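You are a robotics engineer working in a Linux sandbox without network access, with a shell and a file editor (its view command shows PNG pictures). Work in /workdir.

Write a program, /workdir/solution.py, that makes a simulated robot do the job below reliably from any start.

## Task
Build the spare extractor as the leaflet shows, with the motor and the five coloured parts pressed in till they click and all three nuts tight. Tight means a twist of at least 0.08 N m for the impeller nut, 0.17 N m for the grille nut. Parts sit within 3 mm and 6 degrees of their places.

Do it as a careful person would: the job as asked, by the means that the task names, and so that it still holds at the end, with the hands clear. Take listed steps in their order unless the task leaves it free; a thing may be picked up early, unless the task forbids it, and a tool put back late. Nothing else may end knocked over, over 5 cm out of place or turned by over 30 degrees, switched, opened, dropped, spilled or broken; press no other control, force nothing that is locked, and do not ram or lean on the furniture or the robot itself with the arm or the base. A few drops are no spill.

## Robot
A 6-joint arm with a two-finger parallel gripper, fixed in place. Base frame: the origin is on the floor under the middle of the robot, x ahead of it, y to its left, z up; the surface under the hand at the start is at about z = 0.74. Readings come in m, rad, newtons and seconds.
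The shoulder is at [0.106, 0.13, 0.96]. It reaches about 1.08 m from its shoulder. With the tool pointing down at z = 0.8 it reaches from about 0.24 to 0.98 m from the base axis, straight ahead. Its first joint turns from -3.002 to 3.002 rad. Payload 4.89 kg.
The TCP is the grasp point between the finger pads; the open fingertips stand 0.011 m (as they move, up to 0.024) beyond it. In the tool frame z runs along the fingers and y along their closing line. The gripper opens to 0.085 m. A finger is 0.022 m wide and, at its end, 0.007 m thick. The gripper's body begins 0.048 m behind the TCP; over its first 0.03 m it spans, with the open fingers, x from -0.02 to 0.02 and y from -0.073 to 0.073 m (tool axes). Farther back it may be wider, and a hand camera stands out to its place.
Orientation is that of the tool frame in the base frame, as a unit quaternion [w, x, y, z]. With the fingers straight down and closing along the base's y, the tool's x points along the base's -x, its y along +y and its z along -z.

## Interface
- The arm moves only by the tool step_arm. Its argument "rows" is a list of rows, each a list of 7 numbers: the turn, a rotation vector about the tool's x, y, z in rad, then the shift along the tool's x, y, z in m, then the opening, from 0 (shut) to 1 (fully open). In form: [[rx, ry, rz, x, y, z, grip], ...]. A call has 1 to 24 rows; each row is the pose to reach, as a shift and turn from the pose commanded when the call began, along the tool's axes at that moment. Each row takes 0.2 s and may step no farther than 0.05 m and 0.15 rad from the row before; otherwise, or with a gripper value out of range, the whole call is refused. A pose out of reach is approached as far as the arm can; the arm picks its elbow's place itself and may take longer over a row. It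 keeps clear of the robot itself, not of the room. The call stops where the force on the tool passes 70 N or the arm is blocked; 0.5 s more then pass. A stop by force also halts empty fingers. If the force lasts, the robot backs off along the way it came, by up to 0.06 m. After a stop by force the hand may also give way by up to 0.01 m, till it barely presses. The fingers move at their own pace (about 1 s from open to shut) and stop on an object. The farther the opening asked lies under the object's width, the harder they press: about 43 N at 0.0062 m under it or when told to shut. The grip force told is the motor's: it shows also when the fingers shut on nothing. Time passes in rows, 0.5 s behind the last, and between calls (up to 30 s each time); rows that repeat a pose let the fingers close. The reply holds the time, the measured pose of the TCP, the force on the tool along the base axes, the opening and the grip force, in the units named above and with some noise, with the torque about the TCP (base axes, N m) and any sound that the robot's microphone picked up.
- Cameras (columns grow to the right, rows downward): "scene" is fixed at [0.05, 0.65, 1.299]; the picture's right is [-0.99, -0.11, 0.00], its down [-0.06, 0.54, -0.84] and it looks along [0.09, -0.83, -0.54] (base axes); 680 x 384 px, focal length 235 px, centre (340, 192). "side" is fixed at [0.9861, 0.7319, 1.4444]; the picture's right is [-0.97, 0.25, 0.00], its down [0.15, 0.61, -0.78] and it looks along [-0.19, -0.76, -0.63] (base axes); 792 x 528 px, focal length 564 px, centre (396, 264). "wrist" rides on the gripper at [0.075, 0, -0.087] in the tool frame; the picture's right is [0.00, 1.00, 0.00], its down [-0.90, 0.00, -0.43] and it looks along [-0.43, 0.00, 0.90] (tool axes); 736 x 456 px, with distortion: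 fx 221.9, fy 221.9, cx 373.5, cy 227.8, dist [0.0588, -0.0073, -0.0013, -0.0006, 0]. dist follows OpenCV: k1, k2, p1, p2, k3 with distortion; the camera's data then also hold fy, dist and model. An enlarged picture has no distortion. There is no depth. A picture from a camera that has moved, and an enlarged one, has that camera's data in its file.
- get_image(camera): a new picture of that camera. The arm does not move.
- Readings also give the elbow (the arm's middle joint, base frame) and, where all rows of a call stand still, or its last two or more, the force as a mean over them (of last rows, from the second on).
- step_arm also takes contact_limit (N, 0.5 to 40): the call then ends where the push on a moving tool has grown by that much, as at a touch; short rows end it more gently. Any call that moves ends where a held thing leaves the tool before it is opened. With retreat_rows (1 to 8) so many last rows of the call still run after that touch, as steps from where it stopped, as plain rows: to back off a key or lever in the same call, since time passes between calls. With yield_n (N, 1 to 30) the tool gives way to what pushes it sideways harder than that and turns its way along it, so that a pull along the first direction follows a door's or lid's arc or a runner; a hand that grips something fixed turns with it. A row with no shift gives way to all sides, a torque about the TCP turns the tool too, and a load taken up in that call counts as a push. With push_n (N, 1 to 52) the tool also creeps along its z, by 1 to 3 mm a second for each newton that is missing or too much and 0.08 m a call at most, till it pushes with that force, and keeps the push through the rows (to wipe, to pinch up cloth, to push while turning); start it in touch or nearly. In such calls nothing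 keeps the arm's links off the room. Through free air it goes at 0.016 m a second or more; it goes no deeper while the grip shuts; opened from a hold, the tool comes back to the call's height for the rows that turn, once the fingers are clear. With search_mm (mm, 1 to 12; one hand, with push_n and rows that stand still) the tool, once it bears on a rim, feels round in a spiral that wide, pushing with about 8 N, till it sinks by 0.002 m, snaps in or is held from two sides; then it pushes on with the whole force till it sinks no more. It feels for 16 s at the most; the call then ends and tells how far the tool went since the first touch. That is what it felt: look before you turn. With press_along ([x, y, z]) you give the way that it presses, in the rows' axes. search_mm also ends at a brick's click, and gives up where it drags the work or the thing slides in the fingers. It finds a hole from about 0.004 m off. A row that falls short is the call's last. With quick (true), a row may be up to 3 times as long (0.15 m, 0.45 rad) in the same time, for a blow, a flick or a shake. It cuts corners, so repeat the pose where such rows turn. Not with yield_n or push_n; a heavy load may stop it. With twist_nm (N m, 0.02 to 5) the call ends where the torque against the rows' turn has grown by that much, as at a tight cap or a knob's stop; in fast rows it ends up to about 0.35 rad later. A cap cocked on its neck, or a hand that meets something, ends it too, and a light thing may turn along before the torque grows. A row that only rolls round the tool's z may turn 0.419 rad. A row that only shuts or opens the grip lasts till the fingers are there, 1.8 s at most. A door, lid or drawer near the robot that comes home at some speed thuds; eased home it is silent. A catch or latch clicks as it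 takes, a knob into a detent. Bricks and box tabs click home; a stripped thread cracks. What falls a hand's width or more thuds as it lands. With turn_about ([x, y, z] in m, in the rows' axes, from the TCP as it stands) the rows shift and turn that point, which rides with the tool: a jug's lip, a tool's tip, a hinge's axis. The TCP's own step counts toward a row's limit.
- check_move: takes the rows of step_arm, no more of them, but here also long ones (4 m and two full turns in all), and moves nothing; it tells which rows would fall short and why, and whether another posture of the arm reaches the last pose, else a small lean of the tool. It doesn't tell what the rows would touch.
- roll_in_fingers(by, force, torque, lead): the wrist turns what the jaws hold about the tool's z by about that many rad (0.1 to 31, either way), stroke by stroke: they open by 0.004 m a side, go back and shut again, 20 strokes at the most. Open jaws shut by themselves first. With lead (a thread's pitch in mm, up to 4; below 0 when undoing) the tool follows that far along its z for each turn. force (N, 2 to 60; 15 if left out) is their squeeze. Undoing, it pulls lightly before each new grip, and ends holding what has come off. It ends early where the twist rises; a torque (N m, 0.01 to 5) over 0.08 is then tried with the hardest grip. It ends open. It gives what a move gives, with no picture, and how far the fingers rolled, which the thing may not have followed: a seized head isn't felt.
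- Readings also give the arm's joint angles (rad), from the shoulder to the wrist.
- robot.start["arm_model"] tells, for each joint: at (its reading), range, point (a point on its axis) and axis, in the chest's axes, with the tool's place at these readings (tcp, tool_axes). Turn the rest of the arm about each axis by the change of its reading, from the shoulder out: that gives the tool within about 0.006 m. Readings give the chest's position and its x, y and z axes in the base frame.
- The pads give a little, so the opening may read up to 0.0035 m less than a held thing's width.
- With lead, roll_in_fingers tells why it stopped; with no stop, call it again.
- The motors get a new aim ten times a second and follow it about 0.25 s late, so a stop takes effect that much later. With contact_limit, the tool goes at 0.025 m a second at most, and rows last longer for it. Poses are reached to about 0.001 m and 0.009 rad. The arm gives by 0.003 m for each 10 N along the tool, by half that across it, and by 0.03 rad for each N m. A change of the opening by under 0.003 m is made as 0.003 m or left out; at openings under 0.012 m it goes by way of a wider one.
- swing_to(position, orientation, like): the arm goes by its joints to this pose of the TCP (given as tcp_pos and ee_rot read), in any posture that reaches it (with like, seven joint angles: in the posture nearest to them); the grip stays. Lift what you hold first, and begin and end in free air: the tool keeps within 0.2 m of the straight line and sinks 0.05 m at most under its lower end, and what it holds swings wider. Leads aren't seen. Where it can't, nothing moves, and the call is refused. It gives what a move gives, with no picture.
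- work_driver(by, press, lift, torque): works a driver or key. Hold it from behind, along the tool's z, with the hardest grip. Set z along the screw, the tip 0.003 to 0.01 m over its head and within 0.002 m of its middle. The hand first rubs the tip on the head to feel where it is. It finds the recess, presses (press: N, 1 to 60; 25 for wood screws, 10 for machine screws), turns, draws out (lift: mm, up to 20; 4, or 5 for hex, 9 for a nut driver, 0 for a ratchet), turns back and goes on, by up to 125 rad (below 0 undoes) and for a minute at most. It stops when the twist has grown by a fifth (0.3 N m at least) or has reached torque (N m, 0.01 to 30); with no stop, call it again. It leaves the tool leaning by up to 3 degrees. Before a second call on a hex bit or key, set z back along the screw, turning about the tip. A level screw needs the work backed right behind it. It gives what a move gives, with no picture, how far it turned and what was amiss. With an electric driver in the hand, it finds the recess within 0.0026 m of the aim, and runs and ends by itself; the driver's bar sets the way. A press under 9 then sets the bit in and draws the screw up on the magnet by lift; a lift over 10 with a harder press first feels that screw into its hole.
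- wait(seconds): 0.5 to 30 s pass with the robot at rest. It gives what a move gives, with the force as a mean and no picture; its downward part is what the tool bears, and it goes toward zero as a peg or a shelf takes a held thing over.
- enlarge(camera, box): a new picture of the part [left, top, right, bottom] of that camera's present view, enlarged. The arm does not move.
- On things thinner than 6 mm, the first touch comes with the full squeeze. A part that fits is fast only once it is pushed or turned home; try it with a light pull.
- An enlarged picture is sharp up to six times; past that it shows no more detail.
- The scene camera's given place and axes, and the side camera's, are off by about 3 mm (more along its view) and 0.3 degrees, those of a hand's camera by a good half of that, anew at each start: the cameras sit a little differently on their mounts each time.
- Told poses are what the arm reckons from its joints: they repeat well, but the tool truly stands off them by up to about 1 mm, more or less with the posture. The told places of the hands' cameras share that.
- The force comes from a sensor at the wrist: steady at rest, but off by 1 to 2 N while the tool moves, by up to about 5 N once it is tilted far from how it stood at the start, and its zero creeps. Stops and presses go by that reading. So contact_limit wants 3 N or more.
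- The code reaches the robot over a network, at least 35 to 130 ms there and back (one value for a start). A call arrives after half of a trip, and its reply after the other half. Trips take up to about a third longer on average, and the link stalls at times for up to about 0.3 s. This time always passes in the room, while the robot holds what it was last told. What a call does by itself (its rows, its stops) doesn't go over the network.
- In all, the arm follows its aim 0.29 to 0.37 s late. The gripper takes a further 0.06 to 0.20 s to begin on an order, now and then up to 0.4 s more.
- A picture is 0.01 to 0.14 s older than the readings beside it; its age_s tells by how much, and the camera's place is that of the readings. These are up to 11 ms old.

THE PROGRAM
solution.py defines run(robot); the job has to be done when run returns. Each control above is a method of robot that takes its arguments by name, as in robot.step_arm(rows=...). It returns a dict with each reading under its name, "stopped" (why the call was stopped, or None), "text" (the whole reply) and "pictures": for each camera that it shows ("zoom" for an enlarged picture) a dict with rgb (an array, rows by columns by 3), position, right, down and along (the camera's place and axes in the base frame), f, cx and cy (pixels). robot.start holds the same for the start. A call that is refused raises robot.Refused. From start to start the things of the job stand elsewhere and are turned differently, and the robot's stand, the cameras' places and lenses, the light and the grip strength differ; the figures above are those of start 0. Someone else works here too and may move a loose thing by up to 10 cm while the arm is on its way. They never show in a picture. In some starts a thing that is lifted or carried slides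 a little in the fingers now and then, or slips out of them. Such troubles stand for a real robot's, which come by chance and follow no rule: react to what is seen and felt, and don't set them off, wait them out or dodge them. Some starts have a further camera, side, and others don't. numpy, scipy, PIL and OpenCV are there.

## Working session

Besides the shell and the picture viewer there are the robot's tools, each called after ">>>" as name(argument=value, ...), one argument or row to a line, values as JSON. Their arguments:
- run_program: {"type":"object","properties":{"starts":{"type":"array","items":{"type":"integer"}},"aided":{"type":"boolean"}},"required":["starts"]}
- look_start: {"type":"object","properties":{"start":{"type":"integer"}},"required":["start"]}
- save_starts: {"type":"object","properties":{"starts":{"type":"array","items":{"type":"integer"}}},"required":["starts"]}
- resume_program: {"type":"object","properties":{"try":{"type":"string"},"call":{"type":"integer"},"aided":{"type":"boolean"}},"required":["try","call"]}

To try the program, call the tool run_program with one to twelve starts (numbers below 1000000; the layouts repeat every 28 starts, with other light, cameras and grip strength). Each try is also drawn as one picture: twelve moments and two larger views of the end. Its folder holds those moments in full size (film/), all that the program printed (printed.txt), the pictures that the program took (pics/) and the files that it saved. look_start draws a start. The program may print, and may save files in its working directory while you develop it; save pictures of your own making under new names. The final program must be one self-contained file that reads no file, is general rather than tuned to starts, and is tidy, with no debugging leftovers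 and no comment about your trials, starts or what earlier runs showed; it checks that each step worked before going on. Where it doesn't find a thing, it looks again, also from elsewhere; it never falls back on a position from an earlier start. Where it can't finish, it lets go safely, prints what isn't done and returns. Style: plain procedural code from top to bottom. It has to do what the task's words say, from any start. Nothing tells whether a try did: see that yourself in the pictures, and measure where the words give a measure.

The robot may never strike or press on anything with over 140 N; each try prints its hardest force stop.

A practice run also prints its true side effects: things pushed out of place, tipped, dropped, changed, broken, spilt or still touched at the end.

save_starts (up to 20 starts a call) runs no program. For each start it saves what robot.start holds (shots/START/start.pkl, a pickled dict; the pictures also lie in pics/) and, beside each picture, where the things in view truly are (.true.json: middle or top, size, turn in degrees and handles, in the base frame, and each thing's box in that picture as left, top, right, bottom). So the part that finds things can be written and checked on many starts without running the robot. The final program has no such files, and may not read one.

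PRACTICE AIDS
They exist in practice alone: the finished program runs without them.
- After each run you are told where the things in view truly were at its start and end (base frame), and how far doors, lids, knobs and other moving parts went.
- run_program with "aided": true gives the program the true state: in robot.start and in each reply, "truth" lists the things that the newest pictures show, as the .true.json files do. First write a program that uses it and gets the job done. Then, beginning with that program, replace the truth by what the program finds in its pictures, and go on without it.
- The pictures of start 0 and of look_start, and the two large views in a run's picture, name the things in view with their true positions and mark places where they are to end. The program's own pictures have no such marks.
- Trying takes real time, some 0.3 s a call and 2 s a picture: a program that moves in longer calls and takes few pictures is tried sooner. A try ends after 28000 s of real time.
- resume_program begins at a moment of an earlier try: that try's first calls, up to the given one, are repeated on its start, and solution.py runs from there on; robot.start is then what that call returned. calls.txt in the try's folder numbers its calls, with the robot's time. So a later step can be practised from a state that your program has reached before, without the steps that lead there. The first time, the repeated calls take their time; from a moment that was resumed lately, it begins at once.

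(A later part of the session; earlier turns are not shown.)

```bash
cd /workdir/src; cat a_base.py b_pictures.py c_space.py
```

```text
"""Builds the extractor fan that the leaflet shows.

The hand camera finds the housing and the loose parts by fitting their outlines to its pictures.
Each part is stood up if it lies, carried to its seat, lowered by touch and pressed or screwed home.
Lengths are in millimetres; a pose is a 4 x 4 matrix in the base frame.
"""
import itertools
import math
import re
from types import SimpleNamespace

import cv2
import numpy as np
from scipy.spatial.transform import Rotation

X, Y, Z = np.eye(3)
DEG = math.pi / 180

# Arm: upper arm, forearm, sideways offset of the wrist, wrist link and tool length.
UPPER, FORE, SIDE, WRIST, TOOL = 425.0, 392.0, 134.0, 100.0, 242.2
JOINT_LOW = np.array([-2.9, -0.35, 0.1, -0.4, 0.45, -3.0])
JOINT_HIGH = np.array([2.9, 1.9, 2.7, 3.3, 2.7, 3.0])
OPEN = 85.0

# The post on the robot's stand, from the shoulder's axis, and the room that the arm has to leave round it.
POST_OFFSET, POST_RADIUS = np.array([-161.0, -176.0]), 45.0

# Housing frame: origin in the middle of the plate's top, x along the studs, y towards the leaflet.
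PLATE_HEIGHT, PLATE_HALF, STUD_X, SOCKET_HEIGHT, PITCH = 59.0, 95.0, 76.0, 8.6, 0.8
SOCKETS = [(-64, 72, 20.6, 8.6, 2.35), (68, -70, 13.6, 9.6, 2.35), (-66, -70, 18.6, 11.6, 2.35),
           (0, -75, 7.4, None, 3.0), (68, 68, 10.4, None, 3.0)]

# Logarithms of red and of blue over green, less those of the bench.
TINTS = {"red": (1.15, -0.15), "orange": (0.67, -0.8), "yellow": (0.26, -0.95), "green": (-0.44, -0.52),
         "teal": (-0.69, -0.06), "blue": (-0.28, 0.39)}

# Gap between a pad and the part before the jaws shut, and least distance of the hand from other things.
ROOMS = [(7, 5), (4, 2.5), (2.2, 1), (1.5, 0.3)]

S = SimpleNamespace()


class Trouble(Exception):
    """A step did not go as planned."""


# ---------------------------------------------------------------- geometry

def unit(v):
    return v / (np.linalg.norm(v, axis=-1, keepdims=True) + 1e-12)


def shift(v):
    pose = np.eye(4)
    pose[:3, 3] = v
    return pose


def turn(rotation_vector):
    pose = np.eye(4)
    pose[:3, :3] = cv2.Rodrigues(np.asarray(rotation_vector, float))[0]
    return pose


def turn_about(point, rotation_vector):
    return shift(point) @ turn(rotation_vector) @ shift(-point)


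def frame(x, y, z, origin):
    pose = np.eye(4)
    pose[:3] = np.column_stack([x, y, z, origin])
    return pose


def invert(pose):
    return frame(*pose[:3, :3], -pose[:3, 3] @ pose[:3, :3])


def apply(pose, points):
    return np.asarray(points, float) @ pose[:3, :3].T + pose[:3, 3]


def heading(angle):
    return np.array([math.cos(angle), math.sin(angle), 0.0])


def rotation_of(pose):
    return Rotation.from_matrix(pose[:3, :3]).as_rotvec()


def gap_between(a, b):
    """Distance and angle between two poses."""
    cosine = (np.sum(a[:3, :3] * b[:3, :3]) - 1) / 2
    return np.linalg.norm(a[:3, 3] - b[:3, 3]), math.acos(min(1.0, max(-1.0, cosine)))


def circle(radius, z, count, x=0.0, y=0.0):
    angles = (np.arange(count) + 0.3) * 2 * math.pi / count
    return np.column_stack([x + radius * np.cos(angles), y + radius * np.sin(angles), np.full(count, z)])


def grid(xs, ys, zs):
    return np.array(list(itertools.product(xs, ys, zs)), float)


def solid(low, high, half_x, half_y=None, x=0.0, y=0.0, bore=0.0):
    """An upright box, or a cylinder if half_y is left out, with a bore if one is given."""
    if half_y is None:
        return [x, y, (low + high) / 2, 0, 0, (high - low) / 2, half_x, bore]
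    return [x, y, (low + high) / 2, half_x, half_y, (high - low) / 2, 0, bore]


# ---------------------------------------------------------------- arm and hand

def arm_frames(joints):
    """Elbow, the three wrist joints and the tool pose at these joint angles."""
    q1, q2, q3, q4, q5, q6 = joints
    out, side, pitch = heading(q1), heading(q1 + math.pi / 2), q2 + q3 - q4
    elbow = S.base + UPPER * (out * math.sin(q2) + Z * math.cos(q2))
    first = elbow + FORE * (out * math.sin(q2 + q3) + Z * math.cos(q2 + q3))
    second = first + SIDE * side
    third = second + WRIST * (out * math.cos(pitch) - Z * math.sin(pitch))
    tool = turn(Z * q1) @ turn(Y * pitch) @ turn(X * (math.pi / 2 - q5)) @ turn(-Z * q6) @ np.diag([-1., 1, -1, 1])
    tool[:3, 3] = third + TOOL * tool[:3, 2]
    return elbow, first, second, third, tool


def joints_for(tool):
    """Joint angles, elbow up, that reach this tool pose; None if there are none."""
    wrist = tool[:3, 3] - TOOL * tool[:3, 2] - S.base
    radius = math.hypot(wrist[0], wrist[1])
    if radius < 2 * SIDE:
        return None
    q1 = math.atan2(wrist[1], wrist[0]) - math.asin(SIDE / radius)
    out, side, along = heading(q1), heading(q1 + math.pi / 2), tool[:3, 2]
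    pitch = math.atan2(-along @ out, -along[2])
    a = math.sqrt(radius ** 2 - SIDE ** 2) - WRIST * math.cos(pitch)
    b = wrist[2] + WRIST * math.sin(pitch)
    bend = (a * a + b * b - UPPER ** 2 - FORE ** 2) / (2 * UPPER * FORE)
    if abs(bend) > 1:
        return None
    q3 = math.acos(bend)
    q2 = math.atan2(a, b) - math.atan2(FORE * math.sin(q3), UPPER + FORE * math.cos(q3))
    link = out * math.cos(pitch) - Z * math.sin(pitch)
    q6 = math.atan2(link @ tool[:3, 1], -link @ tool[:3, 0])
    joints = np.array([q1, q2, q3, q2 + q3 - pitch, math.acos(min(1.0, max(-1.0, along @ side))), q6])
    return joints if np.all(joints >= JOINT_LOW) and np.all(joints <= JOINT_HIGH) else None


def fingertip(width):
    """How far the fingertips stand beyond the TCP at this opening."""
    return math.sqrt(57 ** 2 - (width / 2 - 6) ** 2) - 33


def bar(start, end, radius, half_x):
    """Spheres (x, y, z, radius) that fill a link of the hand, given by its two ends in y and z."""
    start, end, reach = np.array(start, float), np.array(end, float), half_x - 0.8 * radius
    along = np.linspace(start, end, int(np.linalg.norm(end - start) / (1.4 * radius)) + 2)
    across = np.linspace(-reach, reach, int(2 * reach / (1.6 * radius)) + 2) if reach > 1 else [0.0]
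    return [[x, y, z, radius] for x in across for y, z in along]


def hand_spheres(width):
    """The hand at this opening as spheres in the tool frame."""
    width = round(width)
    if width not in S.hands:
        y, tip, swing = width / 2, fingertip(width), (38 - 45 * width / OPEN) * DEG
        knuckle, crank = (y + 25.5, tip - 51), (30.6 + 31.8 * math.cos(swing), -83.5 + 31.8 * math.sin(swing))
        finger = np.array([[x, y + dy, tip, 0] for x in (-11, 0, 11) for dy in (0, 7)]
                          + bar((y + 3.5, tip - 3.5), (y + 3.5, tip - 36), 3.5, 11)
                          + bar((y + 8.5, tip - 10), (y + 9, tip - 38), 4.5, 11)
                          + bar((y + 9, tip - 44), knuckle, 7, 14) + bar(knuckle, crank, 8, 14)
                          + bar(crank, (30.6, -83.5), 9, 14) + bar((y + 7.5, tip - 44.5), (13.2, -77.5), 6.5, 19.5))
        body = (bar((-30, -62), (30, -62), 14, 21) + bar((-26, -88), (26, -88), 20, 34)
                + [[0, 0, z, 44] for z in range(-125, -250, -30)]
                + [[-42, v, z, 17] for v in (-12, 12) for z in (-94, -114)]
                + [[x, v, z, 11] for v in (-7, 7) for x, z in ((72, -101), (78, -111), (93, -104), (85, -89), (55, -110))])
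        S.hands[width] = np.vstack([finger, finger * [1, -1, 1, 1], body])
    return S.hands[width]


def robot_spheres(joints, width):
    """Hand, wrist and forearm as spheres in the base frame, and the tool pose."""
    elbow, first, second, third, tool = arm_frames(joints)
    hand = hand_spheres(width)
    links = np.vstack([np.linspace(first, elbow, 9), np.linspace(1.15 * first - 0.15 * second, second, 4),
                       np.linspace(1.2 * second - 0.2 * third, third, 4)])
    return np.vstack([apply(tool, hand[:, :3]), links]), np.r_[hand[:, 3], np.full(len(links), 56.0)], tool


# ---------------------------------------------------------------- pictures

def picture_from(data, on_hand=True):
    told = frame(data["right"], data["down"], data["along"], np.array(data["position"]) * 1000)
    return SimpleNamespace(rgb=cv2.GaussianBlur(data["rgb"].astype(np.float32) + 4, (0, 0), 0.8),
                           told=told, pose=told @ S.lens if on_hand else told, tool=S.tool, width=S.width,
                           focal=np.array([data["f"], data.get("fy", data["f"])]),
                           middle=np.array([data["cx"], data["cy"]]) - 0.5, dist=data.get("dist"))


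def distort(pic, x, y):
    if pic.dist is None:
        return x, y
    k1, k2, p1, p2, k3 = pic.dist
    r2 = np.minimum(x * x + y * y, 5.0)
    k = 1 + r2 * (k1 + r2 * (k2 + r2 * k3))
    return x * k + 2 * p1 * x * y + p2 * (r2 + 2 * x * x), y * k + p1 * (r2 + 2 * y * y) + 2 * p2 * x * y


def project(pic, points):
    local = apply(invert(pic.pose), points)
    depth = np.maximum(local[..., 2], 1.0)
    return np.stack(distort(pic, local[..., 0] / depth, local[..., 1] / depth), -1) * pic.focal + pic.middle


def rays(pic, pixels):
    """Directions, in the camera's axes, of these pixels."""
    seen = (pixels - pic.middle) / pic.focal
    true = seen.copy()
    for _ in range(0 if pic.dist is None else 6):
        true += seen - np.stack(distort(pic, true[..., 0], true[..., 1]), -1)
    return np.concatenate([true, np.ones_like(true[..., :1])], -1)


def in_picture(pic, pixels, margin=1):
    return np.all((pixels >= margin) & (pixels <= np.array(pic.rgb.shape[1::-1]) - 1 - margin), -1)


def sample(image, pixels):
    return cv2.remap(image, pixels.astype(np.float32), None, cv2.INTER_LINEAR, borderMode=cv2.BORDER_REPLICATE)


def chroma(rgb):
    return np.log(rgb[..., ::2] / rgb[..., 1:2])


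def lightness(rgb):
    return np.log(rgb.mean(-1))


def plan_view(pic, origin, half, step):
    """The picture laid flat on the plane of origin: the plane's points, their pixels and their colours."""
    line = np.arange(-half, half + 0.1, step)
    x, y = np.meshgrid(line, line)
    points = apply(origin, np.stack([x, y, 0 * x], -1))
    pixels = project(pic, points)
    return points, pixels, sample(pic.rgb, pixels)


def wide_picture():
    return picture_from(note(S.robot.get_image(camera="wrist"))["pictures"]["wrist"])


def close_picture(target, radius):
    """An enlarged picture of the hand camera that shows this much around a point."""
    S.camera.pose = S.tool @ S.mount @ S.lens
    pixel = project(S.camera, target)
    size = np.array(S.camera.rgb.shape[1::-1], float)
    depth = apply(invert(S.camera.pose), target)[2]
    half = size / 2 * np.clip(radius / depth * S.camera.focal[0] / (size[1] / 2), 1 / 6, 0.9)
    pixel = np.clip(pixel, half, size - half)
    box = [int(v) for v in (*(pixel - half), *(pixel + half))]
    return picture_from(note(S.robot.enlarge(camera="wrist", box=box))["pictures"]["zoom"])


# ---------------------------------------------------------------- fitting outlines to pictures

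def contrast(profile, tint):
    """How much each step outwards along these colour profiles looks like the thing's edge."""
    light = np.gradient(lightness(profile), axis=1)
    colour = np.gradient(chroma(profile), axis=1)
    if tint == "dark":
        return light
    if tint is None:
        return np.hypot(light, 2.5 * (colour[..., 0] - colour[..., 1]))
    return -colour @ unit(np.array(tint))


def find_edges(pic, points, tangents, tint, reach):
    """For points of an outline: the plane of sight through the edge found nearby, and its weight."""
    pixels = project(pic, points)
    along = unit(project(pic, points + 0.1 * tangents) - pixels)
    across = along[:, ::-1] * [-1, 1]
    pixel_size = np.median(apply(invert(pic.pose), points)[:, 2]) / pic.focal[0]
    span = max(2.5, reach / pixel_size)
    stride = max(0.5, span / 40)
    steps = np.arange(-span - 2, span + 2.1, stride)
    lines = pixels[:, None] + steps[:, None] * across[:, None]
    profile = sum(sample(pic.rgb, lines + side * along[:, None]) for side in (-1.5, 0, 1.5)) / 3
    strength = contrast(profile, tint) / stride
    best = np.argmax(np.minimum(strength, 0.2 + 0.1 * strength) * np.exp(-0.5 * (steps / span) ** 2), axis=1)
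    offset, strength = steps[best], strength[np.arange(len(best)), best]
    slope = np.gradient(profile, axis=1)
    change = np.sum(slope ** 2, -1) + 1e-3
    if isinstance(tint, tuple):
        change -= 0.97 * (slope @ unit(np.exp(np.insert(S.bench_chroma + tint, 1, 0)))) ** 2
    for _ in range(3):
        window = change * np.exp(-0.5 * ((steps - offset[:, None]) / (1.0 + stride)) ** 2)
        offset = window @ steps / window.sum(1)
    found = pixels + offset[:, None] * across
    planes = unit(np.cross(rays(pic, found), rays(pic, found + along)))
    return planes, np.clip((strength - 0.015) / 0.035, 0, 1), pixel_size


def fit_outline(pics, outline, tint, pose, spread, reaches, screens, axes=None, calibrate=False):
    """Moves a pose till its outline lies on the pictures' edges.

    spread is the prior of the shifts (mm) and turns (rad) along axes; screens are solids that hide edges.
    With calibrate the hand camera's mount is corrected too. Returns the pose and how well it fits.
    """
    prior = 1 / (np.r_[spread, [2.0] * 3, [0.004] * 3] * np.r_[[1] * 6, [calibrate] * 6] + 1e-7) ** 2
    moved = np.r_[np.zeros(6), S.lens[:3, 3], rotation_of(S.lens)] * calibrate
    axes = np.eye(3) if axes is None else axes
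    fit = SimpleNamespace(pose=pose, support=0.0, share=0.0, misfit=np.inf)
    for reach in reaches:
        matches, total = [], 0
        for pic in pics:
            points, tangents = outline(pic, pose)
            if not len(points):
                continue
            placed = apply(pose, points)
            seen = in_picture(pic, project(pic, placed), 6) & in_sight(pic, placed, screens)
            total += len(points)
            if seen.sum() >= 5:
                edges = find_edges(pic, placed[seen], tangents[seen] @ pose[:3, :3].T, tint, reach)
                matches.append((pic, points[seen], *edges))
        if not matches:
            return fit
        for _ in range(4):
            rows, errors, weights, scales = [], [], [], []
            centre = apply(pose, np.vstack([match[1] for match in matches]).mean(0))
            for pic, points, planes, weight, pixel_size in matches:
                placed = apply(pose, points)
                local, normals = apply(invert(pic.pose), placed), planes @ pic.pose[:3, :3].T
                rows.append(np.hstack([normals @ axes, np.cross(placed - centre, normals) @ axes,
                                       -planes, -np.cross(local, planes)]))
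                errors.append(np.sum(planes * local, 1))
                weights.append(weight)
                scales.append(np.full(len(points), max(0.2, 0.6 * pixel_size)))
            rows, errors, weights, scales = (np.concatenate(v) for v in (rows, errors, weights, scales))
            trust = weights / (1 + (errors / np.maximum(scales, reach / 4)) ** 2) / (2 * scales) ** 2
            step = -np.linalg.solve(rows.T @ (rows * trust[:, None]) + np.diag(prior),
                                    rows.T @ (trust * errors) + prior * moved)
            moved += step
            pose = shift(axes @ step[:3]) @ turn_about(centre, axes @ step[3:6]) @ pose
            if calibrate:
                S.lens = S.lens @ shift(step[6:9]) @ turn(step[9:])
                for pic in pics:
                    pic.pose = pic.told @ S.lens
        fit = SimpleNamespace(pose=pose, share=len(errors) / total,
                              support=np.mean(weights * np.exp(-0.5 * (errors / (1.5 * scales)) ** 2)),
                              misfit=np.sum(np.log1p((np.where(weights > 0.3, np.minimum(abs(errors), 1), 1) / 0.12) ** 2)))
    return fit


# ---------------------------------------------------------------- free space

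def pack(owners):
    """Arrays for distance queries from (pose, solids) pairs."""
    frames = np.array([invert(pose @ shift(row[:3])) for pose, rows in owners for row in rows]).reshape(-1, 4, 4)
    sizes = np.array([row[3:] for _, rows in owners for row in rows], float).reshape(-1, 5)
    return frames, sizes


def obstacles(*ignored, more=()):
    """Everything known to stand on the bench."""
    parts = [part for part in S.parts if part.pose is not None and not any(part is p for p in (*ignored, S.held))]
    return pack([*S.fixtures, *more, *((part.pose, part.solids) for part in parts)])


def distances(points, solids):
    """Signed distance from each point to the nearest solid."""
    frames, sizes = solids
    if not len(frames):
        return np.full(len(points), 1000.0)
    x, y, z = (frames[:, :3, :3] @ points.T + frames[:, :3, 3:]).transpose(1, 0, 2)
    half_x, half_y, half_z, radius, bore = sizes.T[:, :, None]
    dx, dy, dz = abs(x) - half_x, abs(y) - half_y, abs(z) - half_z
    flat = np.sqrt(np.maximum(dx, 0) ** 2 + np.maximum(dy, 0) ** 2) + np.minimum(np.maximum(dx, dy), 0) - radius
    flat = np.maximum(flat, np.where(bore > 0, bore, -1000) - np.sqrt(x * x + y * y))
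    outside = np.sqrt(np.maximum(flat, 0) ** 2 + np.maximum(dz, 0) ** 2)
    return (outside + np.minimum(np.maximum(flat, dz), 0)).min(0)


def inside(polygon, points):
    """How far points lie inside a convex polygon, seen from above."""
    sides = unit(np.roll(polygon, -1, 0) - polygon)
    inward = sides[:, ::-1] * [-1, 1]
    return (points[..., :2] @ inward.T - np.sum(polygon * inward, 1)).min(-1)


def clearances(joints, width, solids, load=None):
    """Least gap of the robot, and of a load given in the tool frame, to the solids and walls, and to the bench."""
    points, radii, tool = robot_spheres(joints, width)
    if load is not None:
        points, radii = np.vstack([points, apply(tool, load)]), np.r_[radii, np.zeros(len(load))]
    post = np.linalg.norm(points[:, :2] - S.base[:2] - POST_OFFSET, axis=1) - POST_RADIUS
    gap = np.min(np.minimum(distances(points, solids), post) - radii)
    if S.room is not None:
        gap = min(gap, np.min(inside(S.room, points) - radii))
    return gap, np.min(points[:, 2] - radii) - S.bench


def room_at(tool, width, solids, load=None, floor=1.2):
    """Least gap at a tool pose; negative if it is out of reach or too near the bench."""
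    joints = joints_for(tool)
    if joints is None:
        return -1.0
    gap, height = clearances(joints, width, solids, load)
    return gap if height >= floor else -1.0


def unscreened(eye, points, solids, margin=0.0):
    """Which points have no solid between them and the eye."""
    sight = unit(eye - points)
    steps = np.r_[2:14:3.0, 15:110:7.0]
    steps = steps[steps < np.linalg.norm(eye - points[0]) - 20]
    probes = points[:, None] + steps[:, None] * sight[:, None]
    return distances(probes.reshape(-1, 3), solids).reshape(len(points), -1).min(1) > margin


def in_sight(pic, points, solids):
    """Which points neither the hand nor a solid hides in this picture."""
    eye, hand = pic.pose[:3, 3], hand_spheres(pic.width)
    hand = hand[hand[:, 2] > -80]
    centres, sight = apply(pic.tool, hand[:, :3]) - eye, unit(points - eye)
    along = sight @ centres.T
    miss = np.sqrt(np.maximum(np.sum(centres ** 2, 1) - along ** 2, 0))
    nearer = along < np.linalg.norm(points - eye, axis=1)[:, None] - 2
    return ~np.any(nearer & (miss < 1.2 * hand[:, 3] + 0.3), 1) & unscreened(eye, points, solids)


# ---------------------------------------------------------------- moving

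def note(reply):
    if "tcp_pos" in reply:
        w, x, y, z = reply["ee_rot"]
        S.tool = frame(*Rotation.from_quat([x, y, z, w]).as_matrix().T, np.array(reply["tcp_pos"]) * 1000)
        S.joints = np.delete(reply["joint angles"], 2)
        S.width, S.force = reply["gripper_width"] * 1000, np.array(reply["ft_force"])
        S.clicked |= any(word in reply["text"].partition("heard")[2] for word in ("snap", "click"))
    return reply


def send(path, **options):
    """Moves the tool through these poses; returns why it was stopped, if it was."""
    for first in range(0, len(path), 24):
        steps = [invert(S.tool) @ pose for pose in path[first:first + 24]]
        rows = [[float(v) for v in (*rotation_of(step), *step[:3, 3] / 1000, S.opening / OPEN)] for step in steps]
        reply = note(S.robot.step_arm(rows=rows, **options))
        if reply["stopped"] or "out of reach" in reply["text"]:
            return reply["stopped"] or "a pose was out of reach"
    return None


def straight(goal, stride=38.0):
    distance, angle = gap_between(S.tool, goal)
    count = max(1, math.ceil(max(distance / stride, angle / 0.12)))
    rotation, offset = rotation_of(goal @ invert(S.tool)), goal[:3, 3] - S.tool[:3, 3]
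    return [shift(offset * i / count) @ turn_about(S.tool[:3, 3], rotation * i / count) @ S.tool
            for i in range(1, count + 1)]


def follow(path, **options):
    """Moves through free air and comes to rest."""
    stopped = send(path + path[-1:] * 2, **options)
    if stopped:
        raise Trouble(f"the arm was stopped: {stopped}")


def settle(goal, point=(0, 0, 0)):
    """Takes out what a point that rides with the tool has missed its goal by."""
    if gap_between(S.tool, goal)[1] > 0.011:
        follow(straight(goal))
    for _ in range(3):
        miss = apply(goal, point) - apply(S.tool, point)
        if np.linalg.norm(miss * [1, 1, 0.4]) < 0.4:
            break
        follow(straight(shift(miss) @ S.tool))


def set_opening(width):
    S.opening = float(np.clip(width, 0, OPEN))
    return send([S.tool])


def joint_path(start, end, stride, angle):
    """Joint angles on the way between two postures, so close that the tool steps no farther than given."""
    coarse = [arm_frames(joints)[-1] for joints in np.linspace(start, end, 7)]
    count = max(max(d / stride, a / angle) for d, a in map(gap_between, coarse, coarse[1:]))
    return list(np.linspace(start, end, math.ceil(6.3 * count + 1e-6) + 1)[1:])


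def raised(tool, height):
    """Joint angles of this pose lifted to a height, and drawn towards the robot as far as that needs."""
    inward = unit((S.base - tool[:3, 3]) * [1, 1, 0])
    for back in range(0, 400, 15):
        joints = joints_for(shift(Z * max(0, height - tool[2, 3]) + inward * back) @ tool)
        if joints is not None:
            return joints
    return None


def level_way(start, end):
    """Postures between two others that keep the tool on the direct arc round the robot."""
    ends = [arm_frames(joints)[-1][:3, 3] - S.base for joints in (start, end)]
    postures = []
    for share in np.linspace(0, 1, math.ceil(abs(end - start).max() / 0.4) + 1)[1:-1]:
        joints, place = start + share * (end - start), ends[0] + share * (ends[1] - ends[0])
        place[:2] = unit(place[:2]) * np.interp(share, (0, 1), [np.linalg.norm(point[:2]) for point in ends])
        level = joints_for(frame(*arm_frames(joints)[-1][:3, :3].T, S.base + place))
        postures.append(level if level is not None and abs(level - joints).max() < 0.7 else joints)
    return postures


def route_is_clear(route, width, solids, load, margin):
    """Whether a route keeps this margin from everything, or at least grows it away from its ends."""
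    ends = [(arm_frames(joints)[-1][:3, 3], min(clearances(joints, width, solids, load)))
            for joints in (route[0], route[-1])]
    for start, end in zip(route, route[1:]):
        for joints in joint_path(start, end, 12, 0.1):
            place = arm_frames(joints)[-1][:3, 3]
            needed = min([margin] + [gap - 0.7 + (margin - 4) / 100 * np.linalg.norm(place - point)
                                     for point, gap in ends])
            if min(clearances(joints, width, solids, load)) < needed:
                return False
    return True


def routes(goal):
    """Ways to a pose, each with the margin that it should keep: low and direct ones first, then detours."""
    lowest, target = min(S.tool[2, 3], goal[2, 3]), joints_for(goal)
    for margin, detour, rise in itertools.product((14, 5), (0, 0.15, 0.5), (0, 20, 40, 60, 85, 115, 150, 200, 270, 350)):
        leave, arrive = ([raised(shift(share * (S.hub - end[:3, 3]) * [1, 1, 0]) @ end, lowest + rise)
                          for share in sorted({0, detour})] for end in (S.tool, goal))
        if all(joints is not None for joints in (*leave, *arrive, target)):
            for between in (level_way(leave[-1], arrive[-1]), []):
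                yield [S.joints, *leave, *between, *arrive[::-1], target], margin


def travel(goal, width=None):
    """Goes to a pose by a clear route; an empty hand takes the given opening on the way."""
    solids, load = obstacles(), None if S.held is None else apply(S.held.in_hand, S.held.skin)
    widths = {round(S.width), round(S.width if width is None else width)}
    for route, margin in routes(goal):
        if all(route_is_clear(route, w, solids, load, margin) for w in widths):
            S.opening = S.opening if width is None else width
            path = [arm_frames(joints)[-1] for start, end in zip(route, route[1:])
                    for joints in joint_path(start, end, 36, 0.115)]
            return follow(path or [goal])
    raise Trouble("no clear way was found")


def pointing_down(azimuth):
    """Tool axes with the fingers straight down and the camera on the side of this azimuth."""
    side = heading(azimuth)
    return frame(side, np.cross(-Z, side), -Z, np.zeros(3))


def view_pose(target, distance, directions=(-Z,), spins=range(-165, 166, 30), slack=90.0):
    """The best free pose whose camera sees a point, as nearly as possible along one of the directions."""
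    out = unit((target - S.base) * [1, 1, 0])
    options = []
    for spin, lean, aside, farther in itertools.product(spins, (0, 12, 25, 38, 50), (0, 15, 30), (0, 40, 90)):
        tool = turn(np.cross(out, Z) * lean * DEG) @ pointing_down(math.atan2(-out[1], -out[0]) + spin * DEG)
        sight = tool[:3, :3] @ [-math.sin(aside * DEG), 0, math.cos(aside * DEG)]
        tool[:3, 3] = target - sight * (distance + farther) - tool[:3, :3] @ S.mount[:3, 3]
        joints = joints_for(tool)
        off = min(math.acos(np.clip(sight @ direction, -1, 1)) for direction in directions) / DEG
        if joints is not None and off <= slack:
            effort = 3 * abs(joints - S.joints).sum()
            options.append((off + 0.2 * lean - 0.2 * aside + 0.3 * farther + effort, tool))
    solids, fixed = obstacles(), pack(S.fixtures)
    around = target + np.vstack([circle(10, 5, 4), 5 * Z])
    needed = min(5, unscreened(target + 300 * Z, around, fixed).sum())
    for _, tool in sorted(options, key=lambda option: option[0]):
        if (unscreened((tool @ S.mount)[:3, 3], around, fixed).sum() >= needed
                and room_at(tool, OPEN, solids, floor=35) >= 20):
            return tool
    return None


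def go_and_view(target, distance, **options):
    pose = view_pose(target, distance, **options)
    if pose is not None:
        travel(pose, OPEN)
    return pose is not None


def touch_down(goal, force=4, stride=1.0):
    """Creeps towards a pose; returns whether something was met on the way."""
    path = straight(goal, stride)
    stopped = send(path, contact_limit=force)
    if stopped and "as much as was asked" not in stopped:
        raise Trouble(f"the arm was stopped: {stopped}")
    return bool(stopped)
```

```bash
cd /workdir/src; cat d_housing.py e_bench.py f_parts.py
```

```text
# ---------------------------------------------------------------- the housing

def loop(points):
    """Points of a closed curve with the directions along it."""
    return points, unit(np.roll(points, -1, 0) - np.roll(points, 1, 0))


def rectangle(half_x, half_y, z, count, x=0.0, y=0.0, inset=3.0):
    """Points on the sides of a rectangle, anticlockwise from above, with the directions along them."""
    points, tangents = [], []
    for quarter in range(4):
        out, along = heading(quarter * math.pi / 2), heading((quarter + 1) * math.pi / 2)
        depth, length = (half_x, half_y) if quarter % 2 == 0 else (half_y, half_x)
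        points.append([x, y, z] + out * depth + np.outer(np.linspace(inset - length, length - inset, count), along))
        tangents.append(np.tile(along, (count, 1)))
    return np.vstack(points), np.vstack(tangents)


def housing_outline(pic, pose):
    """Where the dark sockets and the bench meet the white plate in this picture; dark lies on the left."""
    eye = apply(invert(pose), pic.pose[:3, 3])
    curves = []
    for x, y, half_x, half_y, wall in SOCKETS:
        for grow, sense, inset in ((wall, 1, 2.5), (0, -1, 5.0)):
            if half_y is None:
                points, tangents = loop(circle(half_x + grow, 0, 20, x, y))
            else:
                points, tangents = rectangle(half_x + grow, half_y + grow, 0, 7, x, y, inset)
            turned_away = np.sum(np.cross(sense * tangents, Z) * (eye - points), 1) < 0
            curves.append((points + np.outer(turned_away, Z * SOCKET_HEIGHT), sense * tangents))
    points, tangents = rectangle(PLATE_HALF, PLATE_HALF, 0, 18)
    return tuple(np.vstack(v) for v in zip(*curves, (points, -tangents)))


def housing_solids():
    rows = [solid(-PLATE_HEIGHT, -3.5, 22, 104, x=side * 82) for side in (-1, 1)]
    rows += [solid(0, 47, 5, x=side * STUD_X) for side in (-1, 1)]
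    rows += [solid(-6, 0, PLATE_HALF, PLATE_HALF, bore=47), solid(-45, 0, 51, bore=47),
             solid(0, 7, 55.5, bore=52.5), solid(-42, -13, 47)]
    return rows + [solid(0, SOCKET_HEIGHT, a + wall, b and b + wall, x, y) for x, y, a, b, wall in SOCKETS]


def band_pass(image):
    """Keeps detail of the sockets' size, at half the resolution."""
    return (cv2.GaussianBlur(image, (0, 0), 1.7) - cv2.GaussianBlur(image, (0, 0), 7))[::2, ::2].copy()


def housing_template(yaw, step):
    """Lightness of the housing on the bench, seen from above."""
    line = np.arange(-150, 151, step)
    x, y = np.meshgrid(line, line)
    x, y = x * math.cos(yaw) + y * math.sin(yaw), y * math.cos(yaw) - x * math.sin(yaw)
    image = np.zeros(x.shape, np.float32)
    image[(abs(x) < PLATE_HALF) & (abs(y) < PLATE_HALF)] = 0.55
    image[np.hypot(x, y) < 47] = 0.05
    for cx, cy, a, b, wall in SOCKETS:
        image[(abs(x - cx) < a + wall) & (abs(y - cy) < (b or a) + wall)] = -0.4
    return band_pass(image)[8:-8, 8:-8]


def housing_guesses(pics, step=3.0):
    """The likeliest poses of the housing in these pictures, best first."""
    yaws = np.arange(0, 360, 7.5) * DEG
    templates = [housing_template(yaw, step) for yaw in yaws]
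    guesses = []
    for pic in pics:
        points, pixels, rgb = plan_view(pic, shift([*S.base[:2], S.bench + PLATE_HEIGHT]), 1110, step)
        image = band_pass(lightness(rgb))
        scores = np.array([cv2.matchTemplate(image, template, cv2.TM_CCOEFF_NORMED) for template in templates])
        edge, size = len(templates[0]) // 2, scores.shape[1]
        points, pixels = (v[::2, ::2][edge:edge + size, edge:edge + size] for v in (points, pixels))
        radius = np.linalg.norm((points - S.base)[..., :2], axis=-1)
        best = np.where(in_picture(pic, pixels, 10) & (radius > 300) & (radius < 1000), scores.max(0), -1)
        for _ in range(3):
            at = np.unravel_index(best.argmax(), best.shape)
            guesses.append((best[at], shift(points[at]) @ turn(Z * yaws[scores[:, at[0], at[1]].argmax()])))
            best[np.linalg.norm(points - points[at], axis=-1) < 150] = -1
    distinct = []
    for score, pose in sorted(guesses, key=lambda guess: -guess[0]):
        if all(gap_between(pose, other)[0] > 100 for other in distinct):
            distinct.append(pose)
    return distinct


def fit_housing(pics, pose, reaches, spread=(20, 20, 2, 0, 0, 0.1), calibrate=False, more=()):
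    screens = pack([*more, *((part.pose, part.solids) for part in S.parts if part.found and part is not S.held)])
    return fit_outline(pics, housing_outline, "dark", pose, spread, reaches, screens, calibrate=calibrate)


def find_housing():
    """Finds the housing roughly; returns the overview that showed it."""
    pics = [picture_from(data, name == "wrist") for name, data in S.robot.start["pictures"].items()]
    tried = []
    travel(arm_frames(raised(S.tool, S.bench + 400))[-1], OPEN)
    for _ in range(5):
        guesses = [pose for pose in housing_guesses(pics) if all(gap_between(pose, old)[0] > 100 for old in tried)]
        tried += guesses[:1]
        out = (tried[-1][:3, 3] - S.base) * [1, 1, 0]
        go_and_view(S.base * [1, 1, 0] + unit(out) * min(600, np.linalg.norm(out)) + Z * S.bench, 500)
        pic = wide_picture()
        guess = housing_guesses([pic])[0]
        fits = [fit_housing([pic], guess @ turn(Z * angle), (10, 5, 3)) for angle in (0, math.pi)]
        best = max(fits, key=lambda fit: fit.support)
        if best.support > 0.45 and best.share > 0.4:
            S.housing = best.pose
            return pic
        pics = [pic, picture_from(note(S.robot.get_image(camera="scene"))["pictures"]["scene"], False)]
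    raise Trouble("the housing was not found")


def feel_plate():
    """The height of the plate's top, felt with the fingertips between the sockets."""
    solids, yaw = obstacles(), rotation_of(S.housing)[2]
    for place, spin in itertools.product(((31, -72, 0), (-30, -76, 0), (10, 76, 0)), (math.pi, 0)):
        tool = shift(apply(S.housing, place) + Z * fingertip(0)) @ pointing_down(yaw + spin)
        if min(room_at(shift(Z * lift) @ tool, 0, solids) for lift in (6, 40)) > 3:
            travel(shift(Z * 40) @ tool, 0)
            follow(straight(shift(Z * 7) @ tool))
            felt = touch_down(shift(Z * -7) @ tool)
            height = S.tool[2, 3] - fingertip(0)
            follow(straight(shift(Z * 40) @ tool))
            if felt and abs(height - S.housing[2, 3]) < 5:
                return height
    raise Trouble("the plate could not be felt")


def measure_housing():
    """Fits the housing, and the hand camera's mount with it, to pictures from all round and a touch."""
    middle = S.housing[:3, 3]
    out = unit((middle - S.base) * [1, 1, 0])
    side = np.cross(Z, out)
    pics = []
    for spin, distance, direction in ((-160, 250, -Z + 0.2 * out), (-85, 170, -Z), (0, 190, -Z + 0.9 * out),
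                                      (0, 165, -Z), (70, 190, -Z + 0.3 * out - 0.6 * side), (160, 170, -Z)):
        if go_and_view(middle, distance, directions=[unit(direction)], spins=(spin - 8, spin, spin + 8)):
            pics.append(close_picture(middle, 105))
    S.housing = fit_housing(pics, S.housing, (6, 4, 2)).pose
    S.housing[2, 3] = feel_plate()
    fit = fit_housing(pics, S.housing, (4, 2.5, 1.5, 1), (20, 20, 0, 0, 0, 0.1), calibrate=True)
    if len(pics) < 3 or fit.support < 0.5:
        raise Trouble("the housing could not be measured")
    S.housing, S.bench = fit.pose, fit.pose[2, 3] - PLATE_HEIGHT


# ---------------------------------------------------------------- the bench and the leaflet

def flat_view(pic, centre, height, half, step):
    """A picture laid flat at a height over the bench; seen tells where neither the hand nor the housing is."""
    origin = shift([centre[0], centre[1], S.bench + height] - S.housing[:3, 3]) @ S.housing
    points, pixels, rgb = plan_view(pic, origin, half, step)
    free = np.ones(pic.rgb.shape[:2], np.uint8)
    hand = hand_spheres(pic.width)
    centres = apply(pic.tool, hand[:, :3])
    for pixel, depth, radius in zip(project(pic, centres), apply(invert(pic.pose), centres)[:, 2], hand[:, 3]):
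        if depth > 25:
            cv2.circle(free, pixel.astype(int).tolist(), int((1.35 * radius + 1) * pic.focal[0] / depth), 0, -1)
    eye = pic.pose[:3, 3]
    steep = unit(eye - points)[..., 2] > 0.42
    seen = (in_picture(pic, pixels, 2) & (sample(free, pixels) > 0) & steep).astype(np.uint8)
    view = SimpleNamespace(points=points, rgb=rgb, seen=seen, origin=origin, half=half, step=step, eye=eye)
    cover(view, S.housing, housing_solids(), 4)
    return view


def cover(view, pose, solids, margin):
    """Marks what these solids hide in a flat view as not seen."""
    eye = apply(invert(view.origin), view.eye)
    for x, y, z, half_x, half_y, half_z, radius, _ in solids:
        rim = circle(radius, 0, 16) if radius else grid((-half_x, half_x), (-half_y, half_y), [0])
        corners = apply(invert(view.origin) @ pose, np.vstack([rim + [x, y, z + dz] for dz in (-half_z, half_z)]))
        cast = eye + (corners - eye) * eye[2] / np.maximum(eye[2] - corners[:, 2:], 0.1 * eye[2])
        polygon = cv2.convexHull(np.round((cast[:, :2] + view.half) / view.step).astype(np.int32))
        cv2.fillConvexPoly(view.seen, polygon, 0)
        cv2.polylines(view.seen, [polygon], True, 0, max(1, round(2 * margin / view.step)))


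def like_bench(rgb):
    return np.linalg.norm(chroma(rgb) - S.bench_chroma, axis=-1) < 0.085


def map_bench(pics):
    """Finds the bench's colour and outline, and from it the room that the hand may use."""
    views = [flat_view(pic, S.housing[:3, 3], 0, 900, 4) for pic in pics]
    local = apply(invert(S.housing), views[0].points)
    around = (abs(local[..., 0]) < 260) & (local[..., 1] > -190) & (local[..., 1] < 110)
    S.bench_chroma = np.median(np.vstack([chroma(view.rgb[around & (view.seen > 0)]) for view in views]), 0)
    votes = sum(view.seen * (2.0 * like_bench(view.rgb) - 1) for view in views)
    top = cv2.morphologyEx((votes > 0).astype(np.uint8), cv2.MORPH_OPEN, np.ones((7, 7)))
    labels = cv2.connectedComponents(top | around.astype(np.uint8))[1]
    on_top = local[(labels == labels[around][0]) & (top > 0)]
    low, high = on_top.min(0), on_top.max(0)
    S.top = apply(S.housing, grid((low[0], high[0]), (low[1], high[1]), [0])[[0, 2, 3, 1]])[:, :2]
    outline = np.vstack([S.top, S.top - 300 * S.housing[:2, 1], circle(330, 0, 12, *S.base[:2])[:, :2]])
    S.room = cv2.convexHull(outline.astype(np.float32))[:, 0].astype(float)
    return local, np.clip(votes, -1, 1).astype(np.float32), views[0].step


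def find_leaflet(local, votes, step):
    """Finds the leaflet's lower edge, with bench before it and paper behind; returns it as an obstacle."""
    x, y = np.meshgrid(*[np.arange(-280, 281, step)] * 2)
    behind = (abs(local[..., 0]) < 300) & (local[..., 1] > 100) & (local[..., 1] < 450)
    best = (0.0, None)
    for yaw in np.arange(-40, 41, 2) * DEG:
        u, v = x * math.cos(yaw) + y * math.sin(yaw), y * math.cos(yaw) - x * math.sin(yaw)
        template = (1.0 * ((abs(u) < 240) & (v < 0) & (v > -25)) - ((abs(u) < 210) & (v > 0) & (v < 40))
                    + ((abs(u) > 220) & (abs(u) < 260) & (v > 0) & (v < 25)))
        score = np.where(behind, cv2.filter2D(votes, -1, (template / abs(template).sum()).astype(np.float32)), 0)
        at = np.unravel_index(score.argmax(), score.shape)
        if score[at] > best[0]:
            best = (score[at], S.housing @ shift(local[at]) @ turn(Z * yaw))
    if best[0] < 0.5:
        return None
    return [(best[1] @ turn(-X * 31 * DEG), [solid(0, 325, 225, 22, y=16)]), (best[1], [solid(0, 150, 225, 55, y=150)])]


def on_bench(x, y):
    return apply(S.housing, [x, y, -PLATE_HEIGHT])


def survey_room():
    """Finds the housing, the bench and the leaflet."""
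    pics = [find_housing()]
    S.hub = S.base + 600 * unit((S.housing[:3, 3] - S.base) * [1, 1, 0])
    leaflet = [(S.housing, [solid(-PLATE_HEIGHT, 215, 500, 200, y=320)])]
    S.fixtures = [(S.housing, housing_solids())] + leaflet
    for places in (((300, 0), (-350, 0)), ((0, 60), (-150, 90), (150, 90))):
        pics += [wide_picture() for x, y in places if go_and_view(on_bench(x, y), 420)]
        found = find_leaflet(*map_bench(pics))
        if found:
            leaflet = found
            break
    S.fixtures = [(S.housing, housing_solids())] + leaflet
    measure_housing()
    S.fixtures = [(S.housing, housing_solids())] + leaflet


# ---------------------------------------------------------------- the parts

def lathe(*profile):
    return np.vstack([circle(radius, z, 48) for radius, z in profile])


def block(half_x, half_y, height, edge):
    """Corners of a box with rounded edges."""
    corners = grid((edge - half_x, half_x - edge), (edge - half_y, half_y - edge), (edge, height - edge))
    return (corners[:, None] + edge * unit(grid(*[(-1, 0, 1)] * 3))).reshape(-1, 3)


def skin_of(solids, inset=0.0):
    """Points on the surface of these solids, or a little under it."""
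    points = []
    for x, y, z, half_x, half_y, half_z, radius, bore in solids:
        levels = np.linspace(z - half_z + inset, z + half_z - inset, int(half_z / 6) + 2)
        if radius:
            points += [circle(max(radius - inset, (radius + bore) / 2), level, 8 + int(radius / 2), x, y) for level in levels]
        else:
            lines = [np.linspace(inset - half, half - inset, min(int(half / 7) + 2, 14)) for half in (half_x, half_y)]
            face = grid(lines[0], lines[1], levels)
            rim = (abs(face[:, 0]) > half_x - inset - 0.1) | (abs(face[:, 1]) > half_y - inset - 0.1)
            points.append(face[rim] + [x, y, 0])
    return np.vstack(points)


def new_part(name, look, hulls, solids, handles, seats, entry, **more):
    """A part, with its origin in the middle of its foot and z upwards as it is built in.

    look names its colour; hulls are convex pieces of its outline; rims are circles (radius, z, x) on its upper
    faces and bands circles (radius, z) round its side; core are points that must show its colour, around patch.
    A handle is (point, closing axis or None across a round body, width, how far the fingertips reach below the
    point); those at the tips serve only to get it out of a tight spot.
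    seats are where its foot may end, in the housing's frame; entry is how far above the seat it meets the rim,
    and under the height snug it has gone in.
    rests are the other ways in which it can lie on the bench; ends says what tells its top from its foot.
    bar is the least quality of a fit that counts as the part.
    top is where the fingertips, opened by straddle, feel it and press it with this force at most.
    """
    skin = skin_of(solids)
    part = SimpleNamespace(name=name, look=look, hulls=hulls, solids=solids, handles=handles, seats=seats, entry=entry,
                           skin=skin, core=skin_of(solids, 2.0), middle=Z * skin[:, 2].max() / 2, rims=[], bands=[],
                           tips=[], rests=[], round=True, ends=None, clicks=False, torque=None, bar=0.45, snug=2.0,
                           top=Z * solids[0][2] * 2, straddle=0, force=18, pose=None, found=False, evidence=0.0, in_hand=None,
                           seat=None, stop=None, tight=False, done=False)
    part.radius, part.patch = np.linalg.norm(skin - part.middle, axis=1).max(), part.middle
    vars(part).update(more)
    return part


def box_part(name, look, socket):
    x, y, half_x, half_y = *socket[:2], socket[2] - 0.6, socket[3] - 0.6
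    handles = [(Z * z, axis, 2 * half, 7) for axis, half in ((Y, half_y), (X, half_x)) for z in (7, 13.5, 20, 23)]
    tips = [(point + side * (half_x - 4) * X, axis, width, 7) for side in (-1, 1)
            for point, axis, width in ((13.5 * Z, Z, 27), *((z * Z, Y, 2 * half_y) for z in (4, 13.5, 23)))]
    tips += [(4 * Z, X, 2 * half_x, 7), (4 * Z, Y, 2 * half_y, 7)]
    return new_part(name, look, [block(half_x - 0.1, half_y - 0.1, 26.8, 1.3) + 0.1 * Z], [solid(0, 27, half_x, half_y)],
                    handles + [(13.5 * Z, Z, 27, 7)], [(x, y, 0)], SOCKET_HEIGHT,
                    tips=tips, rests=[X, Y], round=False, ends="label", clicks=True, snug=7.2, force=52)


def can_part(name, look, socket):
    r = socket[2] - 0.6
    handles = [(Z * z, None, 2 * r, 7) for z in (7, 13.5, 20, 23)] + [(13.5 * Z, Z, 27, 7)]
    return new_part(name, look, [lathe((r - 1.5, 0), (r, 1.5), (r, 25), (r - 2, 27))], [solid(0, 27, r)],
                    handles, [(*socket[:2], 0)], SOCKET_HEIGHT, tips=[(z * Z, None, 2 * r, 7) for z in (2, 25)],
                    rests=[X], ends="chamfer", clicks=True, snug=7.2, force=52)


def nut_part(name, look, r, face, height, seats, entry, torque):
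    """A knurled nut; a metal one mirrors the bench in its side, so that only its face shows."""
    sides = dict(patch=Z * height) if look == "metal" else dict(rests=[X])
    hulls = [] if look == "metal" else [lathe((r - 0.45, 3.5), (r - 0.45, height - 0.7))]
    handles = [(Z * 8, None, 2 * r, 5.5), (Z * 17.5, None, 2 * r, 11)]
    return new_part(name, look, hulls, [solid(0, height, r)], handles, seats, entry, torque=torque,
                    rims=[(face, height, 0), (2.9, height, 0)], core=circle(r - 4.5, height - 1, 12), bar=0.5,
                    snug=min(entry - 1.5, 9), straddle=17, force=0, **sides)


def parts_in_order():
    """The loose parts, in the leaflet's order."""
    motor = new_part("motor", "metal",
                     [lathe((18, 0), (19.85, 2), (19.85, 42.7), (19, 43.7)), lathe((2.6, 46), (2.6, 71), (2.2, 80))],
                     [solid(0, 44, 20), solid(44, 80, 3)],
                     [(Z * z, None, 40, 9) for z in (12, 22, 28, 38)] + [(Z * 22, Z, 44, -7.5)],
                     [(0, 0, -39)], 26, bands=[(19.85, 12.2), (19.85, 31.9)], rims=[(19, 44, 0), (6.2, 45, 0)],
                     tips=[(Z * z, None, 40, 9) for z in (3, 41)], patch=22 * Z, rests=[X], clicks=True, bar=0.3, snug=3.5, straddle=17, force=52)
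    ring = new_part("inlet ring", "grey", [lathe((51.7, 0), (51.7, 27.6))], [solid(0, 28, 52, bore=49)],
                    [(50.5 * heading(a) + 22 * Z, heading(a), 4.5, 8) for a in np.arange(0, 360, 30) * DEG],
                    [(0, 0, 0)], 7, rims=[(51.5, 28, 0), (48.3, 28, 0)])
    impeller = new_part("impeller", "teal", [], [solid(0, 24.5, 18), solid(1, 12.5, 43)],
                        [(Z * 21, None, 36, 6)], [(0, 0, 7)], 34, rims=[(18, 24, 0), (3.3, 25, 0)],
                        core=circle(12, 24, 12), snug=4.5, straddle=17, force=32)
    grille = new_part("grille", "white", [block(95, 95, 33, 0.5)], [solid(0, 33, 95, 95), solid(33, 53, 24)],
                      [(Z * 44, None, 48, 9)], [(0, 0, 0)], 18, round=False, top=53 * Z,
                      rims=[(3.5, 33, -STUD_X), (3.5, 33, STUD_X)])
    studs = [(-STUD_X, 0, 33), (STUD_X, 0, 33)]
    return [box_part("terminal block", "orange", SOCKETS[0]), box_part("humidity sensor", "green", SOCKETS[1]),
            box_part("timer", "blue", SOCKETS[2]), can_part("pilot lamp", "red", SOCKETS[3]),
            can_part("capacitor", "yellow", SOCKETS[4]), motor, ring, impeller,
            nut_part("impeller nut", "black", 13, 12.25, 13, [(0, 0, 32)], 9, 0.13), grille,
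            nut_part("first grille nut", "metal", 12, 11, 14, studs, 14, 0.24),
            nut_part("second grille nut", "metal", 12, 11, 14, studs, 14, 0.24)]


def resting(part, rotation, place):
    """The pose of a part that rests on the bench, turned so, with its middle over this place."""
    pose = rotation.copy()
    pose[:3, 3] = 0
    lowest = min(apply(pose, np.vstack([*part.hulls, part.skin]))[:, 2])
    middle = apply(pose, part.middle)
    pose[:3, 3] = [place[0] - middle[0], place[1] - middle[1], S.bench - lowest]
    return pose


def middle_of(part):
    return apply(part.pose, part.middle)


def end_for_end(part, pose):
    return pose @ turn_about(part.middle, X * math.pi)
```

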